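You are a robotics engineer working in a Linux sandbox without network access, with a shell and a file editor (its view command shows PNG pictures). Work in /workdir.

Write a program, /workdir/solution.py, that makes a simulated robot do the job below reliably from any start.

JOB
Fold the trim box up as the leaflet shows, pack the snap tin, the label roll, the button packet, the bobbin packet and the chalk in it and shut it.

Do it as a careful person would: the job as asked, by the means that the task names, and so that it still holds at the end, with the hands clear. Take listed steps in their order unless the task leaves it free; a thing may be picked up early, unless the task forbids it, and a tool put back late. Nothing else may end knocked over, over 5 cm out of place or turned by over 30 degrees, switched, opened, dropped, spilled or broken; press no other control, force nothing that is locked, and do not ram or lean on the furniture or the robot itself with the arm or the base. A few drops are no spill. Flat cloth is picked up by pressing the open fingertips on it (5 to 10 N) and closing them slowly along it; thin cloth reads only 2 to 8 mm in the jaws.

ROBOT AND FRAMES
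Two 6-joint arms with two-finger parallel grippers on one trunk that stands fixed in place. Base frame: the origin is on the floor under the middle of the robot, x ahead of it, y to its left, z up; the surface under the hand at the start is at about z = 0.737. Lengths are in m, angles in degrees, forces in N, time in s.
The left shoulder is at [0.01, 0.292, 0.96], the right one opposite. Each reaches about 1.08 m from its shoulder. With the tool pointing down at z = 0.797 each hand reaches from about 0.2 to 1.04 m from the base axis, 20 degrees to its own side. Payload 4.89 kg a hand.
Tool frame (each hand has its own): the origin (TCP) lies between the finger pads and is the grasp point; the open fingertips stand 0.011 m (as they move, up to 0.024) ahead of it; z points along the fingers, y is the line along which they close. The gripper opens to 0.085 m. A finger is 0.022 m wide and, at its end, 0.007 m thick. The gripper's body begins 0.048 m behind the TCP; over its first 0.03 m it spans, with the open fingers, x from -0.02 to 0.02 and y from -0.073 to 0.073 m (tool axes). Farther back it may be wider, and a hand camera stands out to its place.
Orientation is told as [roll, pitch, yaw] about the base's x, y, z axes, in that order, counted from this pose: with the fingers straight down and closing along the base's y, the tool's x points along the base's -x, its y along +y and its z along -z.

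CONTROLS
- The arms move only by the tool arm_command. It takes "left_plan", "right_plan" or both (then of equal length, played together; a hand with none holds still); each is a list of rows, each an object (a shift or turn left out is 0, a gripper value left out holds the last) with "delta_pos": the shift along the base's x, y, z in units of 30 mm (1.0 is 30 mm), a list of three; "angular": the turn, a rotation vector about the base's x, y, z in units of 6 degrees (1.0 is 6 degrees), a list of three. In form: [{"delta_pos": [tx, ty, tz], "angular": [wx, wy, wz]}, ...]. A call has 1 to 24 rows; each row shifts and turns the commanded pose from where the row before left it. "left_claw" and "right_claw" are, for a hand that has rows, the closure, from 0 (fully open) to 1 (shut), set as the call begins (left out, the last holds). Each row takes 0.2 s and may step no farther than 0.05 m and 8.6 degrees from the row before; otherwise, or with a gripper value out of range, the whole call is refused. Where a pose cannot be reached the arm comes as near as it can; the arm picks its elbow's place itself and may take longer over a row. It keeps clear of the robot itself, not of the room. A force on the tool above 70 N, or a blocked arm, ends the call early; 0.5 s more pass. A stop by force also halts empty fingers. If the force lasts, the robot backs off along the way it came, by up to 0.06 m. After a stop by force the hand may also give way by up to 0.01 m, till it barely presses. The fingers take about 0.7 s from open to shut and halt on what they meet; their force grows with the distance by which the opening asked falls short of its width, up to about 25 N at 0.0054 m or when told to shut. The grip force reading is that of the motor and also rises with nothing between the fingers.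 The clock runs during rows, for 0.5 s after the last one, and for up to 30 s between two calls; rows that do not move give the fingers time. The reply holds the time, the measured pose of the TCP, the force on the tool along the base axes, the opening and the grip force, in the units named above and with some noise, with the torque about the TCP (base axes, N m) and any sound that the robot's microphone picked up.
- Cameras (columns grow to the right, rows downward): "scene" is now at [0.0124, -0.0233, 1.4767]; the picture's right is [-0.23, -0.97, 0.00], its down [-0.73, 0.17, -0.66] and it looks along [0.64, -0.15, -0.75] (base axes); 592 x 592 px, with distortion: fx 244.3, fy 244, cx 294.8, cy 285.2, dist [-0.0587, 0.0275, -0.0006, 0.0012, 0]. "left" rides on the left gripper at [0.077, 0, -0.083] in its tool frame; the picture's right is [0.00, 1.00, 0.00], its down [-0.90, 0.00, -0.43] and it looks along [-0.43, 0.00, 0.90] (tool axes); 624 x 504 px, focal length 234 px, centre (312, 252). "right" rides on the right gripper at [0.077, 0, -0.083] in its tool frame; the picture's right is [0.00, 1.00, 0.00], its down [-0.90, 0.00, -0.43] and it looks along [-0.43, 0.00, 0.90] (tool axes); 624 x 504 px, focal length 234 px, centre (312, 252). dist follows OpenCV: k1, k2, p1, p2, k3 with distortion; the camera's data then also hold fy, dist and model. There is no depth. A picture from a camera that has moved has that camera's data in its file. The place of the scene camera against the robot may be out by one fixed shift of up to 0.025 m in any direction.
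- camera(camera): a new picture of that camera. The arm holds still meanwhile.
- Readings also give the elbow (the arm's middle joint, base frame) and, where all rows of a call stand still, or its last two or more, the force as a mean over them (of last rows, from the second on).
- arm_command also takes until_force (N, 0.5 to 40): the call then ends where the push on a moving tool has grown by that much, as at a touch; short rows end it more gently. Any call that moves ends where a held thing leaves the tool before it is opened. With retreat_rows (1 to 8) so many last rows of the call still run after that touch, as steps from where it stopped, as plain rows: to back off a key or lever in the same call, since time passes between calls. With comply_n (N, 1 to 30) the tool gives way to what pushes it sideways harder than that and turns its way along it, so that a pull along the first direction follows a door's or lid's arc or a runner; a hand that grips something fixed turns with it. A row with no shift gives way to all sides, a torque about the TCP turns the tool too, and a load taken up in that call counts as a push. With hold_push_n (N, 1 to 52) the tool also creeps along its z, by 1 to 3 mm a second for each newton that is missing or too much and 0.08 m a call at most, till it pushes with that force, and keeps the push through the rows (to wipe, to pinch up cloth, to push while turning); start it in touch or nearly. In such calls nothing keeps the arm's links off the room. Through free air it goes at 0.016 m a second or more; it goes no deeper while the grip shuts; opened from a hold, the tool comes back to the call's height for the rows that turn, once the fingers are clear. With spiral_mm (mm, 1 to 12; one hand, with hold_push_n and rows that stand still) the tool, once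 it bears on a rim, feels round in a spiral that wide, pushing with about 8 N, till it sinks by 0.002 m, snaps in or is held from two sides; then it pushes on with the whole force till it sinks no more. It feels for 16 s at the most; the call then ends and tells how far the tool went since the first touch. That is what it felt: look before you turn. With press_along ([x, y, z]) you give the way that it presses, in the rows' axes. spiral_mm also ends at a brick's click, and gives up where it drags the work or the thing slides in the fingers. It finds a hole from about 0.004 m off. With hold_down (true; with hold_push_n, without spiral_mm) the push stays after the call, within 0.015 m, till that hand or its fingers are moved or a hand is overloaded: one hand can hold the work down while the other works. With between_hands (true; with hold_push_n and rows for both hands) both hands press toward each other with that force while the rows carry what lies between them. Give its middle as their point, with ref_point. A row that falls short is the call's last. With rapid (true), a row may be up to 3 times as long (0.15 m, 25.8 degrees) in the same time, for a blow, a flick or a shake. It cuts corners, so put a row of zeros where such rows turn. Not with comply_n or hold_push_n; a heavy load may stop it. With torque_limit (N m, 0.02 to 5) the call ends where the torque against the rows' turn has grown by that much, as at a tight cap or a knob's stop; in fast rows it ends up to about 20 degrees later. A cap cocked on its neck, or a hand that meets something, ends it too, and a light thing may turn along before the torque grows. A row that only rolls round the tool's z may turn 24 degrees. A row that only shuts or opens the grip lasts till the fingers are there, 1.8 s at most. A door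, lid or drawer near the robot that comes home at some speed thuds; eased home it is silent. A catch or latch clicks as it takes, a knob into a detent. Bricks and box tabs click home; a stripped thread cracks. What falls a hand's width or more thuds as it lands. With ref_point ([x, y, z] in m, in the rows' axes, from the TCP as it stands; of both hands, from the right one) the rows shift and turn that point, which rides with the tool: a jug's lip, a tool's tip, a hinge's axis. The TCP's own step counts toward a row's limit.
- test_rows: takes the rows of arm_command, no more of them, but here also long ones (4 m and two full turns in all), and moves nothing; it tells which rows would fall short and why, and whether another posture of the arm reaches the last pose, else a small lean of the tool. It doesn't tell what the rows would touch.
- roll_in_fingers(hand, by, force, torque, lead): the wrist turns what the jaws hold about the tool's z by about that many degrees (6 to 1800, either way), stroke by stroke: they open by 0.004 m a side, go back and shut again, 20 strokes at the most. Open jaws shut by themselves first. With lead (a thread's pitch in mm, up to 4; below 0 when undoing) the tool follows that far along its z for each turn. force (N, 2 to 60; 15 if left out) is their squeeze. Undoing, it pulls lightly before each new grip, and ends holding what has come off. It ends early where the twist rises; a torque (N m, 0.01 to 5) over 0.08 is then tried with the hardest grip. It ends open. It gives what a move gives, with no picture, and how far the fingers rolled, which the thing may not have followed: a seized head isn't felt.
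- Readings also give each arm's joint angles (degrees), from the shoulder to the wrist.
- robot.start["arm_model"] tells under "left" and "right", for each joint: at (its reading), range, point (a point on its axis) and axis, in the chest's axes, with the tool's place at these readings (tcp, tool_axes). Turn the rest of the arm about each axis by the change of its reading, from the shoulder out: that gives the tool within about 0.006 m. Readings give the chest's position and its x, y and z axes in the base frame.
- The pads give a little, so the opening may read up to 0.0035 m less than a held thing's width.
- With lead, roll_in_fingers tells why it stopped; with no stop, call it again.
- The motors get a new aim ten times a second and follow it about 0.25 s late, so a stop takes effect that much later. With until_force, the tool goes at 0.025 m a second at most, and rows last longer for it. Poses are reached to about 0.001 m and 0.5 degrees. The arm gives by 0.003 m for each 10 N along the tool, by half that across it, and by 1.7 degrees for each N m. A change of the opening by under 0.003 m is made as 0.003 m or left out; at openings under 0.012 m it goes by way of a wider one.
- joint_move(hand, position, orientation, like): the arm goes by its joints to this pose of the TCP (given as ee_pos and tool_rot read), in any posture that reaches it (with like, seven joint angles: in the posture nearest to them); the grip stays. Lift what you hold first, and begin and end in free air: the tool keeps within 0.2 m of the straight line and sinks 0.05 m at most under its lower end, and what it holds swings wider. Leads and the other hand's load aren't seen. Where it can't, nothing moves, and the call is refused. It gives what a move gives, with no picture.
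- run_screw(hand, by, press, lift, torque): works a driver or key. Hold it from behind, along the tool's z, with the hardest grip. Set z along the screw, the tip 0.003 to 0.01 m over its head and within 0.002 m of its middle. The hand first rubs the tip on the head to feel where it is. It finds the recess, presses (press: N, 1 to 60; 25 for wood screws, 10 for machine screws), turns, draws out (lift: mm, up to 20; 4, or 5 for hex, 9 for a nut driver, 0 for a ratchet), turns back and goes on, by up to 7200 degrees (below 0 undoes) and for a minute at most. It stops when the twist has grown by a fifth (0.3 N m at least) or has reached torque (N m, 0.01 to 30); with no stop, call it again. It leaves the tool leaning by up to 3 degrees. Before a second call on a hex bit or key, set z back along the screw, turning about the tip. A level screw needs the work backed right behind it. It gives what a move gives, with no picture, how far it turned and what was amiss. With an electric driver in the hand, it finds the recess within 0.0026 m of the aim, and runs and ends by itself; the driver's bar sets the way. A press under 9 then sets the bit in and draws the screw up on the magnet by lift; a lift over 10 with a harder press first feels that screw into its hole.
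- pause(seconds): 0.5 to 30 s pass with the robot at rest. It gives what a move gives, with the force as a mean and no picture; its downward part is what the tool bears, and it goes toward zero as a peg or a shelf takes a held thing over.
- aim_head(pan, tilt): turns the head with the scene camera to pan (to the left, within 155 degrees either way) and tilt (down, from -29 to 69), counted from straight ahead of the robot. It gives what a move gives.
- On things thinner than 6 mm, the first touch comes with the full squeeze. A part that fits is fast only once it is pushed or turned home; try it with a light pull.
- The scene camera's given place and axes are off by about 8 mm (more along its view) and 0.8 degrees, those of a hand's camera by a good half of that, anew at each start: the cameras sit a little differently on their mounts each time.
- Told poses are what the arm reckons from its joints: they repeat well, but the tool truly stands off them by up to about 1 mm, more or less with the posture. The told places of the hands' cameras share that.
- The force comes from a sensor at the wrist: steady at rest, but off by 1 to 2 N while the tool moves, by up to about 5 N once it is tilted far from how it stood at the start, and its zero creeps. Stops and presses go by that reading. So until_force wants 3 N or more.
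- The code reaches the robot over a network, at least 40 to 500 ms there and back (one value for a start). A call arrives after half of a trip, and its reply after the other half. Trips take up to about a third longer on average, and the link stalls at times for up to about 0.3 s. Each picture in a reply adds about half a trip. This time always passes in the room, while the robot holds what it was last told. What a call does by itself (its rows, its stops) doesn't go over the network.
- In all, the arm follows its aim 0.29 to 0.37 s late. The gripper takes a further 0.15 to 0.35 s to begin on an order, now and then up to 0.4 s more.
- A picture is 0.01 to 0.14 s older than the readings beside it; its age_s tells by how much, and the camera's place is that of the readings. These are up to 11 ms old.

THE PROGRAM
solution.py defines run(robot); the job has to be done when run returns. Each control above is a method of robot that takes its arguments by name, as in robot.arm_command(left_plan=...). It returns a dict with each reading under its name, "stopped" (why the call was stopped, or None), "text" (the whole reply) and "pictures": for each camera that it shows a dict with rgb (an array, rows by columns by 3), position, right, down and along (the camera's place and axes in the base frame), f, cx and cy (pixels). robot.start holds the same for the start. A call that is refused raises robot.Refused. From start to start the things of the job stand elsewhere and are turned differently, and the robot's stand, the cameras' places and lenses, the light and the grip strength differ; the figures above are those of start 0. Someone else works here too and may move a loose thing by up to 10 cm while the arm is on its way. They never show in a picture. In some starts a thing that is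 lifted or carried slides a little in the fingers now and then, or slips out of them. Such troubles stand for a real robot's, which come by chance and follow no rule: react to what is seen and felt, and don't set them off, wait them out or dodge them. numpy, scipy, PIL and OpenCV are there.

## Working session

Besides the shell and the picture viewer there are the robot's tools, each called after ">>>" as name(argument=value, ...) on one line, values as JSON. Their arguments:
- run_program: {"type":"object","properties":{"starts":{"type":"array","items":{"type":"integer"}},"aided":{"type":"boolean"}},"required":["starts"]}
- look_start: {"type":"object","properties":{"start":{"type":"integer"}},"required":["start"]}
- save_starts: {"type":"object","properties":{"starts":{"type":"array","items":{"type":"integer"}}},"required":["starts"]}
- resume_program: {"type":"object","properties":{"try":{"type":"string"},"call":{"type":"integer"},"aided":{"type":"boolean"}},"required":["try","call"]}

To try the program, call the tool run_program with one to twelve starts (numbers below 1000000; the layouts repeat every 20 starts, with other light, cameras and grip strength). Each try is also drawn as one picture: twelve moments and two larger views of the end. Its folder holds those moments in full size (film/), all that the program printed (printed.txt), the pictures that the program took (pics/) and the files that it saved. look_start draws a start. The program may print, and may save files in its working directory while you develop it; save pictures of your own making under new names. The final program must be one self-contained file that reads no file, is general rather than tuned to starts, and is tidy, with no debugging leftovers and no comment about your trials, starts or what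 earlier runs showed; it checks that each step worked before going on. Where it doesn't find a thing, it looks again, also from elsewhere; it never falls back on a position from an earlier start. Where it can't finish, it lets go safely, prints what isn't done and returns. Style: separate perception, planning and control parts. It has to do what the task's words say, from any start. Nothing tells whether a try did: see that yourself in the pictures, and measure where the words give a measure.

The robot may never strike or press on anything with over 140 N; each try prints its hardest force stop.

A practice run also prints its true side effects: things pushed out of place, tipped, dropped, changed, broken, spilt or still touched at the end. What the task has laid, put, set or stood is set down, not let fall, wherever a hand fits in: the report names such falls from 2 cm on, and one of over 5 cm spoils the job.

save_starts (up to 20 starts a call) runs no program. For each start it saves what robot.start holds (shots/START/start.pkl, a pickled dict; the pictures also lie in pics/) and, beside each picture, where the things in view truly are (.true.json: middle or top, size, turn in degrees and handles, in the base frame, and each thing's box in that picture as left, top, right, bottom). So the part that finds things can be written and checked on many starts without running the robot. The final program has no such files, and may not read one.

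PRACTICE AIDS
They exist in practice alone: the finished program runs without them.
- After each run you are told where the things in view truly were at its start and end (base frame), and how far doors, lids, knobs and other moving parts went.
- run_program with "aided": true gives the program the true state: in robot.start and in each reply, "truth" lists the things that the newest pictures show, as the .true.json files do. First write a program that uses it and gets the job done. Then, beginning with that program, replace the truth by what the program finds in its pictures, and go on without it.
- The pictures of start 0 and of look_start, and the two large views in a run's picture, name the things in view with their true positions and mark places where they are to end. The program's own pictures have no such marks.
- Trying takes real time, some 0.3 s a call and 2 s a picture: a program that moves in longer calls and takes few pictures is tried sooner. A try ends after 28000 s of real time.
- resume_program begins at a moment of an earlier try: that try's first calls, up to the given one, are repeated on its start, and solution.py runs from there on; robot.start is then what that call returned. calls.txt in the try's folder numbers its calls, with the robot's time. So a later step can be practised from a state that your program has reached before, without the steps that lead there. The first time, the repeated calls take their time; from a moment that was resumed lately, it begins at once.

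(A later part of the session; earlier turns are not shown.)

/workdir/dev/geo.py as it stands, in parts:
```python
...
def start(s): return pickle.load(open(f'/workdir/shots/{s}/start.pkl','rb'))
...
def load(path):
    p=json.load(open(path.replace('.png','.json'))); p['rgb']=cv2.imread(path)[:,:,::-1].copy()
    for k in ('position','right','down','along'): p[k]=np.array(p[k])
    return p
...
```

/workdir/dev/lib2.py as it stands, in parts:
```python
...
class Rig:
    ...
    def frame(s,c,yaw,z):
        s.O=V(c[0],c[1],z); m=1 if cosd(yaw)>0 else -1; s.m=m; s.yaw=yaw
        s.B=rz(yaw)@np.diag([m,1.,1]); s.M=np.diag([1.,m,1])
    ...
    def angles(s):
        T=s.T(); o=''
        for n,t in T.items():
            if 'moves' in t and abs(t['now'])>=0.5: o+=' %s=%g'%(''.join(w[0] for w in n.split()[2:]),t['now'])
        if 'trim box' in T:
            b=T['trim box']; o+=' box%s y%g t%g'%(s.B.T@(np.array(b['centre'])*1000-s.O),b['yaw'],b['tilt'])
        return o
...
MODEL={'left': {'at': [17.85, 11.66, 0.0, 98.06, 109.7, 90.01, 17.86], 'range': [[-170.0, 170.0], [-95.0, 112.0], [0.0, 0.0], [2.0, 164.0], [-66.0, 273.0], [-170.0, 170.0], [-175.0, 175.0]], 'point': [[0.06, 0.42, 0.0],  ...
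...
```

```bash
mkdir -p /workdir/src && cd /workdir
cat > src/1_base.py <<'E'
"""Fold the trim box, pack the five things into it and shut it.

Lengths are in mm, angles in degrees and forces in N. The box frame lies on the table under the
middle of the box's base: x runs across the box away from the robot, y from the front wall to the
lid. The parts of the file are: geometry, models, perception, planning, control, skills, the job.
"""
from collections import namedtuple

import cv2
import numpy as np
from scipy import ndimage
from scipy.spatial.transform import Rotation


# ======================================================================================= geometry

X, Y, Z = np.eye(3)


def vec(*values):
    return np.array(values, float)


def sind(angle):
    return np.sin(np.radians(angle))


def cosd(angle):
    return np.cos(np.radians(angle))


def norm(vectors):
    return np.linalg.norm(vectors, axis=-1)


def wrap(angle, period=360):
    return (angle + period / 2) % period - period / 2


def turn(rotvec):
    """The rotation matrix of a rotation vector in degrees."""
    return cv2.Rodrigues(np.radians(rotvec))[0]


def turn_between(start, end):
    return Rotation.from_matrix(end @ start.T).as_rotvec(degrees=True)


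def tool(spin=0.0, lean=0.0):
    """Tool axes with the fingers down, spun about the vertical and then leant about x."""
    return turn(lean * X) @ turn(spin * Z) @ np.diag([-1.0, 1.0, -1.0])


def spin_of(axes):
    return np.degrees(np.arctan2(-axes[1, 0] - axes[0, 1], axes[1, 1] - axes[0, 0]))


class Frame:
    """A frame on the table. It is mirrored where needed to keep x pointing away from the robot."""

    def __init__(self, origin, yaw=0.0):
        self.origin = np.array(origin, float)
        self.side = 1 if cosd(yaw) >= 0 else -1
        self.axes = turn(yaw * Z) @ np.diag([self.side, 1.0, 1.0])
        self.mirror = np.diag([1.0, self.side, 1.0])

    def to_base(self, points):
        return self.origin + points @ self.axes.T

    def from_base(self, points):
        return (points - self.origin) @ self.axes

    def pose_to_base(self, point, axes):
        return self.to_base(point), self.axes @ axes @ self.mirror

    def pose_from_base(self, point, axes):
        return self.from_base(point), self.axes.T @ axes @ self.mirror


E
cat > src/4_control.py <<'E'
# ======================================================================================== control

class Hand:
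    """One arm, commanded by the pose of its fingertips in the rig's working frame."""

    def __init__(self, rig, name):
        self.rig, self.name = rig, name
        self.arm = Arm(rig.robot.start["arm_model"][name], rig.robot.start["chest position"])
        self.opening = self.width
        self.sent = self.measured()

    def reading(self, key):
        return np.array(self.rig.reply[f"{self.name}_{key}"], float)

    def measured(self):
        """The pose of the TCP in the base frame."""
        axes = Rotation.from_euler("xyz", self.reading("tool_rot"), degrees=True).as_matrix()
        return self.reading("ee_pos") * 1000, axes @ tool()

    def tip_pose(self, tcp, axes):
        return self.rig.frame.pose_from_base(tcp + axes[:, 2] * finger_reach(self.opening), axes)

    def tcp_pose(self, tip, axes):
        tip, axes = self.rig.frame.pose_to_base(tip, axes)
        return tip - axes[:, 2] * finger_reach(self.opening), axes

    @property
    def width(self):
        return float(self.reading("gripper_width")) * 1000

    @property
    def tip(self):
        return self.tip_pose(*self.measured())[0]

    @property
    def aim(self):
        return self.tip_pose(*self.sent)[0]

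    @property
    def axes(self):
        return self.tip_pose(*self.sent)[1]

    @property
    def push(self):
        """The force that the hand puts on what it touches."""
        return -self.reading("wrist_force") @ self.rig.frame.axes

    def give(self, push):
        """How far beyond a contact the hand has to aim to push with this force."""
        axes = self.rig.frame.axes
        return axes.T @ self.arm.compliance(self.reading("joint angles")) @ axes @ push

    def go(self, *way, opening=None, **options):
        openings = {} if opening is None else {self: opening}
        return self.rig.move({self: way}, openings, **options)

    def grip(self, opening):
        """Move only the fingers."""
        self.opening = opening
        self.go(*[self.aim] * 4, opening=opening)


class Rig:
    """Both arms. Turns fingertip waypoints into rows and keeps track of the commanded poses."""

    ROWS_PER_CALL = 24

    def __init__(self, robot):
        self.robot, self.reply = robot, robot.start
        self.frame = Frame((0, 0, 0))
        self.hands = self.left, self.right = Hand(self, "left"), Hand(self, "right")
        self.clicks = 0

    def take(self, reply):
        self.reply = reply
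        self.clicks += str(reply.get("heard")).count("click")

    def wait(self, seconds):
        self.take(self.robot.pause(seconds=seconds))

    def settle(self, *hands):
        """Let hands in free air come to rest, and reckon on from where they are."""
        self.wait(0.6)
        for hand in hands:
            log_sync(hand)  #DEV
            hand.sent = hand.measured()

    def move(self, ways, openings=None, step=40.0, **options):
        """Move hands together through waypoints: points or (point, axes). False if stopped."""
        openings = dict(openings or {})
        for hand, opening in openings.items():
            hand.opening = opening
        poses = self.interpolate(ways, step)
        check_rows(self, poses)  #DEV
        for first in range(0, max(map(len, poses.values())), self.ROWS_PER_CALL):
            call = dict(options)
            for hand in ways:
                call[f"{hand.name}_plan"] = rows = []
                for tcp, axes in poses[hand][first:first + self.ROWS_PER_CALL]:
                    rows.append({"delta_pos": ((tcp - hand.sent[0]) / 30).tolist(),
                                 "angular": (turn_between(hand.sent[1], axes) / 6).tolist()})
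                    hand.sent = tcp, axes
                if hand in openings:
                    call[f"{hand.name}_claw"] = float(np.clip(1 - openings.pop(hand) / OPEN, 0, 1))
            self.take(self.robot.arm_command(**call))
            check_reply(self, ways)  #DEV
            if self.reply["stopped"]:
                for hand in ways:
                    hand.sent = hand.measured()
                return False
        return True

    @staticmethod
    def interpolate(ways, step, step_angle=8.0):
        """The TCP poses, row by row, that take all hands through their waypoints in step."""
        poses = {hand: [] for hand in ways}
        now = {hand: (hand.aim, hand.axes) for hand in ways}
        for index in range(max(map(len, ways.values()))):
            legs, rows = {}, 1
            for hand, way in ways.items():
                goal = way[min(index, len(way) - 1)]
                tip, axes = now[hand]
                now[hand] = goal if isinstance(goal, tuple) else (goal, axes)
                shift, rotvec = now[hand][0] - tip, turn_between(axes, now[hand][1])
                legs[hand] = tip, axes, shift, rotvec
                rows = max(rows, int(max(norm(shift) / step, norm(rotvec) / step_angle) + 0.999))
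            for hand, (tip, axes, shift, rotvec) in legs.items():
                poses[hand] += [hand.tcp_pose(tip + part * shift, turn(part * rotvec) @ axes)
                                for part in np.arange(1, rows + 1) / rows]
        return poses


E
cat > src/1b_models.py <<'E'
# ========================================================================================= models

OPEN = 85.0            # the gripper's widest opening
FINGER = 11.0          # half a finger's width
CARD = 3.0             # the card's thickness; the creases run in its middle plane
HALF_WIDTH = 91.5      # half the base, across and along the box
HALF_LENGTH = 86.5
WALL = 48.0            # each panel's length from its crease
WALL_TOP = 7.0
INNER_WALL = 44.5
LID = 163.1
FLAP = 39.4
WING = 38.0
EAR_ROOT = 83.0        # |y| of the ears' creases
WING_ROOT = 87.0       # |x| of the wings' creases
RIM = WALL + CARD      # the height of the folded box

Panel = namedtuple("Panel", "parent crease outward outline")


def blank_panels():
    """The flat blank: each panel's parent, a point on its crease, its direction and its outline."""
    def across(*half):
        return list(half) + [(-x, y) for x, y in reversed(half)]

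    wide, long = HALF_WIDTH, HALF_LENGTH
    wall, rim = long + WALL, wide + WALL
    top, lid = wall + WALL_TOP, wall + LID
    inner = top + INNER_WALL
    panels = {
        "base": Panel(None, None, None, across((wide, -long), (wide, long))),
        "front": Panel("base", -long * Y, -Y, across((wide, -wall), (wide, -long))),
        "top": Panel("front", -wall * Y, -Y, across((88, -top), (88, -wall))),
        "inner": Panel("top", -top * Y, -Y, across((35, -inner), (35, -inner - 2.5), (67, -inner - 2.5),
                                                   (67, -inner), (88, -inner), (88, -top))),
        "back": Panel("base", long * Y, Y, across((wide, long), (wide, wall))),
        "lid": Panel("back", wall * Y, Y, across((WING_ROOT, wall), (WING_ROOT, lid))),
        "flap": Panel("lid", lid * Y, Y, across((82, lid), (70, lid + FLAP))),
    }
    for side, name in ((-1, "near"), (1, "far")):
        def beside(*outline):
            return [(side * x, y) for x, y in outline[::side]]

        panels[f"{name} side"] = Panel("base", side * wide * X, side * X, beside(
            (wide, -EAR_ROOT), (rim, -EAR_ROOT), (rim, EAR_ROOT), (wide, EAR_ROOT)))
        panels[f"{name} front ear"] = Panel(f"{name} side", -EAR_ROOT * Y, -Y, beside(
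            (94, -EAR_ROOT), (94, -142), (127, -142), (137, -122), (137, -EAR_ROOT)))
        panels[f"{name} back ear"] = Panel(f"{name} side", EAR_ROOT * Y, Y, beside(
            (94, EAR_ROOT), (137, EAR_ROOT), (137, 117), (127, 137), (94, 137)))
        panels[f"{name} wing"] = Panel("lid", side * WING_ROOT * X, side * X, beside(
            (WING_ROOT, 137), (101, 146), (114, 160), (125, 183), (125, 275), (WING_ROOT, 292)))
    return panels


PANELS = blank_panels()
CREASES = [name for name in PANELS if name != "base"]

Kind = namedtuple("Kind", "name length width height round colour")

KINDS = [
    Kind("snap tin", 52, 52, 19, True, "navy"),
    Kind("label roll", 50, 50, 20, True, "white"),
    Kind("button packet", 60, 42, 20, False, "red"),
    Kind("bobbin packet", 70, 30, 21, False, "green"),
    Kind("chalk", 55, 48, 17, False, "yellow"),
]


def finger_reach(opening):
    """How far the fingertips stand ahead of the TCP."""
    return np.sqrt(57.5 ** 2 - (opening / 2 - 5.5) ** 2) - 33.0


class Arm:
    """An arm's kinematics: how far it can reach and how it gives under load."""

    def __init__(self, model, chest):
        self.joints = [index for index, axis in enumerate(model["axis"]) if np.any(axis)]
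        self.angles = np.array(model["at"])[self.joints]
        self.points = (np.array(model["point"])[self.joints] + chest) * 1000
        self.axes = np.array(model["axis"])[self.joints]
        self.tcp = (np.array(model["tcp"]) + chest) * 1000
        self.along = np.array(model["tool_axes"][2])
        across = self.axes[1]
        links = np.diff(self.points, axis=0)
        self.span = norm(np.cross(links[1:3], across)).sum()
        self.offset = (self.points[5] - self.points[0]) @ across
        self.wrist, self.hand = norm(links[4]), norm(self.tcp - self.points[5])

    def slack(self, tip, axes):
        """How much farther than this fingertip pose the arm could stretch."""
        centre = tip - axes[:, 2] * (self.hand + finger_reach(OPEN / 2)) - self.points[0]
        pan = np.arctan2(centre[1], centre[0]) - np.arcsin(self.offset / norm(centre[:2]))
        ahead = vec(np.cos(pan), np.sin(pan), 0)
        link = vec(-axes[2, 2], axes[:, 2] @ ahead)
        return self.span - norm(vec(centre @ ahead, centre[2]) - self.wrist * link / norm(link))

    def compliance(self, angles):
        """The fingertips' shift for each newton, as a matrix in the base frame."""
        rotation, shift, points, axes = np.eye(3), np.zeros(3), [], []
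        for angle, point, axis in zip(angles[self.joints] - self.angles, self.points, self.axes):
            points.append(rotation @ point + shift)
            axes.append(rotation @ axis)
            rotation = rotation @ turn(angle * axis)
            shift = points[-1] - rotation @ point
        along = rotation @ self.along
        levers = np.cross(axes, rotation @ self.tcp + shift + finger_reach(0) * along - points) / 1000
        return (0.284 * levers[:3].T @ levers[:3] + 0.857 * levers[3:].T @ levers[3:]
                + 0.194 * np.eye(3) + 0.114 * np.outer(along, along))


E
cat > src/dev.py <<'E'

# ---------------------------------------------------------------- development aids
import time, pickle
np.set_printoptions(precision=1,suppress=True,linewidth=200)
LOG=open('log.txt','w')
DEV={'n':0,'truth':{},'t':0}
def log(*a): print(DEV['n'],*a,file=LOG,flush=True)
class Spy:
    def __init__(s,r):
        s.r=r; s.start=dict(r.start); s.Refused=r.Refused; s.note(r.start)
        s.start.setdefault('arm_model',MODEL)
    def note(s,o):
        if 'truth' in o: DEV['truth']={t['name']:t for t in o['truth']}
        DEV['t']=o.get('time_s',DEV['t'])
    def __getattr__(s,k):
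        def f(**kw):
            DEV['n']+=1; o=getattr(s.r,k)(**kw); s.note(o)
            if k=='camera' and 'truth' in o: pickle.dump(DEV['truth'],open('truth_%03d.pkl'%DEV['n'],'wb'))
            if o.get('heard'): log('   heard',o['heard'])
            return o
        return f
def _fk(a,q):
    R=np.eye(3); t=np.zeros(3); P=[];A=[]
    for an,p,ax in zip(q-a.angles,a.points,a.axes):
        P.append(R@p+t);A.append(R@ax); R=R@turn(an*ax); t=P[-1]-R@p
    return np.array(P)
def _links(a,tcp,R):
    z=R[:,2]; c=tcp-z*a.hand-a.points[0]
    pan=np.arctan2(c[1],c[0])-np.arcsin(a.offset/norm(c[:2])); u=vec(np.cos(pan),np.sin(pan),0); n=np.cross(Z,u)
    l=np.cross(z,n); l/=norm(l); P5=c+a.points[0]; P4=P5-a.wrist*l; P3=P4-n*np.sign(a.offset)*127
    d=P3-a.points[0]; d=d-n*(d@n); D=min(norm(d),816); e=d/norm(d); x=(D*D+425**2-392**2)/(2*D)
    return P5,P4,P3,a.points[0]+e*x+np.cross(e,n)*np.sqrt(425**2-x*x)
def dev_spheres(h,p,R):
    t=finger_reach(h.opening); y=h.opening/2
    L=[(x,sg*(y+4),t-d,6) for sg in(-1,1) for x in(-6,6) for d in (5,15)]+[(0,sg*a,d,r) for sg in(-1,1) for a,d,r in((y+10,t-30,13),(y+16,t-48,18),(y*.6+32,-45,19),(y*.3+46,-64,19))]
    L+=[(0,0,-d,39) for d in (80,100,120,140,170,200)]+[(0,0,-240,45),(0,0,-265,42),(78,0,-95,21),(55,0,-115,12),(-40,0,-100,21),(-40,0,-115,21)]
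    L=np.array(L,float); C=np.c_[p+L[:,:3]@R.T,L[:,3]]; P5,P4,P3,P2=_links(h.arm,p,R)
    for a,b,r,n in ((P3,P4,44,4),(P2,P3,45,8),(P4,P5,42,3)): C=np.r_[C,np.c_[np.linspace(a,b,n),np.full(n,r)]]
    return C
def check_rows(rig,poses):
    N=max(map(len,poses.values())); g=[]; sl=999
    for i in range(N):
        S=[dev_spheres(h,*(poses[h][i] if h in poses else h.measured())) for h in rig.hands]
        g.append((norm(S[0][:,None,:3]-S[1][None,:,:3])-S[0][:,3:]-S[1][:,3]).min())
        for h in poses: p,R=poses[h][i]; sl=min(sl,h.arm.slack(p+R[:,2]*finger_reach(OPEN/2),R))
    if min(g)<12: log('   NEAR row',np.argmin(g),'of',N,'%.0f'%min(g))
    if sl<8: log('   REACH %.0f'%sl)
def check_reply(rig,ways):
    for h in ways:
        if norm(h.push)<5 and norm(h.tip-h.aim)>7 and not rig.reply['stopped']: log('   DESYNC',h.name,h.tip-h.aim,rig.reply['text'][:200].split('time_s')[0])
    if rig.reply['stopped']: log('   STOP',rig.reply['stopped'][:110],*[h.push for h in ways])
def log_sync(h):
    if norm(h.tip-h.aim)>1.8: log('   sync',h.name,h.tip-h.aim,h.push)
def true_angles(only=None):
    o=''
    for n,t in DEV['truth'].items():
        k=''.join(w[0] for w in n.split()[2:])
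        if 'moves' in t and abs(t['now'])>=0.5 and (only is None or k in only.split()): o+=' %s=%.0f'%(k,t['now'])
    return o
def true_pose(T=None):
    T=DEV['truth'] if T is None else T
    if 'trim box' not in T: return None
    b=T['trim box']; c=np.array(b['centre']); yaw=b['yaw']
    piv={'left side':(-91.5,0),'right side':(91.5,0),'front wall':(0,-86.5),'back wall':(0,86.5)}
    flat=lambda n:abs(T.get('trim box '+n,{'now':9})['now'])<2
    if flat('front wall'): piv['wall top']=(0,-134.5)
    if flat('back wall'):
        piv['lid']=(0,134.5)
        if flat('lid'): piv.update({'lid flap':(0,297.6),'left lid wing':(-87,216.4),'right lid wing':(87,216.4)})
    A=[(0,0)];B=[c[:2]*1000]
    for n,p in piv.items():
        if 'trim box '+n in T: A.append(p);B.append(np.array(T['trim box '+n]['pivot'][:2])*1000)
    A=np.array(A,float);B=np.array(B)
    if len(A)>2:
        a=(A-A.mean(0))@[1,1j];q=(B-B.mean(0))@[1,1j]
        yaw=float(np.clip(yaw+np.degrees(np.angle((q*a.conj()).sum()*np.exp(-1j*np.radians(yaw)))),yaw-.5,yaw+.5))
    c2=(B-A@turn(yaw*Z)[:2,:2].T).mean(0)
    return vec(*c2,(b['foot_top_z'][0]+b['foot_top_z'][1]+c[2])*1000/3-1.5,yaw)
def say(tag,*hs,only=None):
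    log(tag,*['%s p%s f%s'%(h.name[0],h.tip,h.push) for h in hs],true_angles(only))
E
grep '^MODEL' dev/lib2.py >> src/dev.py
cat > dev/build.sh <<'E'
#!/bin/bash
cd /workdir
P=$(ls src/[0-9]*.py)
if [ "$1" = final ]; then cat $P | grep -v '#DEV' > solution.py
else cat $P src/dev.py ${1:-src/devrun.py} > solution.py; fi
python3 -m py_compile solution.py && wc -l solution.py
E
chmod +x dev/build.sh; ls src
cat > dev/e21.py <<'E'
def run(robot):
    robot=Spy(robot); rig=Rig(robot); L,R=rig.hands
    robot.aim_head(pan=0,tilt=48)
    rig.move({L:[(vec(420,450,1070),tool())],R:[(vec(420,-450,1070),tool())]}); rig.settle(L,R)
    robot.camera(camera='scene'); p=true_pose(); T=dict(DEV['truth']); log('true',p)
    rig.frame=box=Frame(p[:3],p[3]); F,K=(R,L) if box.side>0 else (L,R)
    for f,k in (((-40,-120,200,90),(-30,130,130,90)),((-100,-60,170,0),(-100,230,170,0)),((-30,20,130,-90),(-40,270,200,-90)),((0,-110,80,90),(0,260,80,-90))):
        rig.move({h:[(vec(*v[:3])/2+h.aim/2,tool((v[3]+spin_of(h.axes))/2)),(vec(*v[:3]),tool(v[3]))] for h,v in ((F,f),(K,k))},{F:0,K:0}); rig.settle(F,K)
        robot.camera(camera='left'); robot.camera(camera='right')
    a,b=vec(0,-60,3),vec(0,220,3)
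    rig.move({F:[a+10*Z],K:[b+10*Z]})
    for h,q in ((F,a),(K,b)):
        h.go(q-8*Z,step=2,until_force=4); rig.wait(.5); say('touch',h); h.go(q+4*Z); rig.settle(h)
    N=(8,15,25)[int(p[0])%3]
    rig.move({F:[a+F.give(-N*Z)],K:[b+K.give(-N*Z)]},step=3); say('press %d'%N,F,K)
    goal=Frame((p[0]-15,p[1],p[2]),p[3]-np.clip(wrap(p[3],180),-8,8))
    ways={h:[box.from_base(goal.to_base(q))+h.give(-N*Z)] for h,q in ((F,a),(K,b))}
    log('want',ways[F],ways[K])
    rig.move(ways,step=4); say('dragged',F,K)
    rig.move({h:[h.tip+3*Z,h.tip+80*Z] for h in (F,K)}); rig.settle(F,K)
    robot.camera(camera=F.name); q=true_pose(); g=Frame(q[:3],q[3]); log('moved',q-p,box.from_base(g.to_base(a)),box.from_base(g.to_base(b)))
    rig.frame=Frame((0,0,p[2]))
    rig.move({L:[(vec(420,450,300),tool())],R:[(vec(420,-450,300),tool())]},{L:85,R:85})
    for k in KINDS:
        if k.name not in T: continue
        c=np.array(T[k.name]['centre'])*1000; h=L if c[1]>0 else R
        h.go(vec(min(c[0]+20,860),c[1],120)); rig.settle(h); robot.camera(camera=h.name); log('item',k.name)
        h.go(vec(420,450*np.sign(c[1]),300))
E
dev/build.sh dev/e21.py
```

```text
1_base.py
1b_models.py
4_control.py
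dev.py
431 solution.py
```

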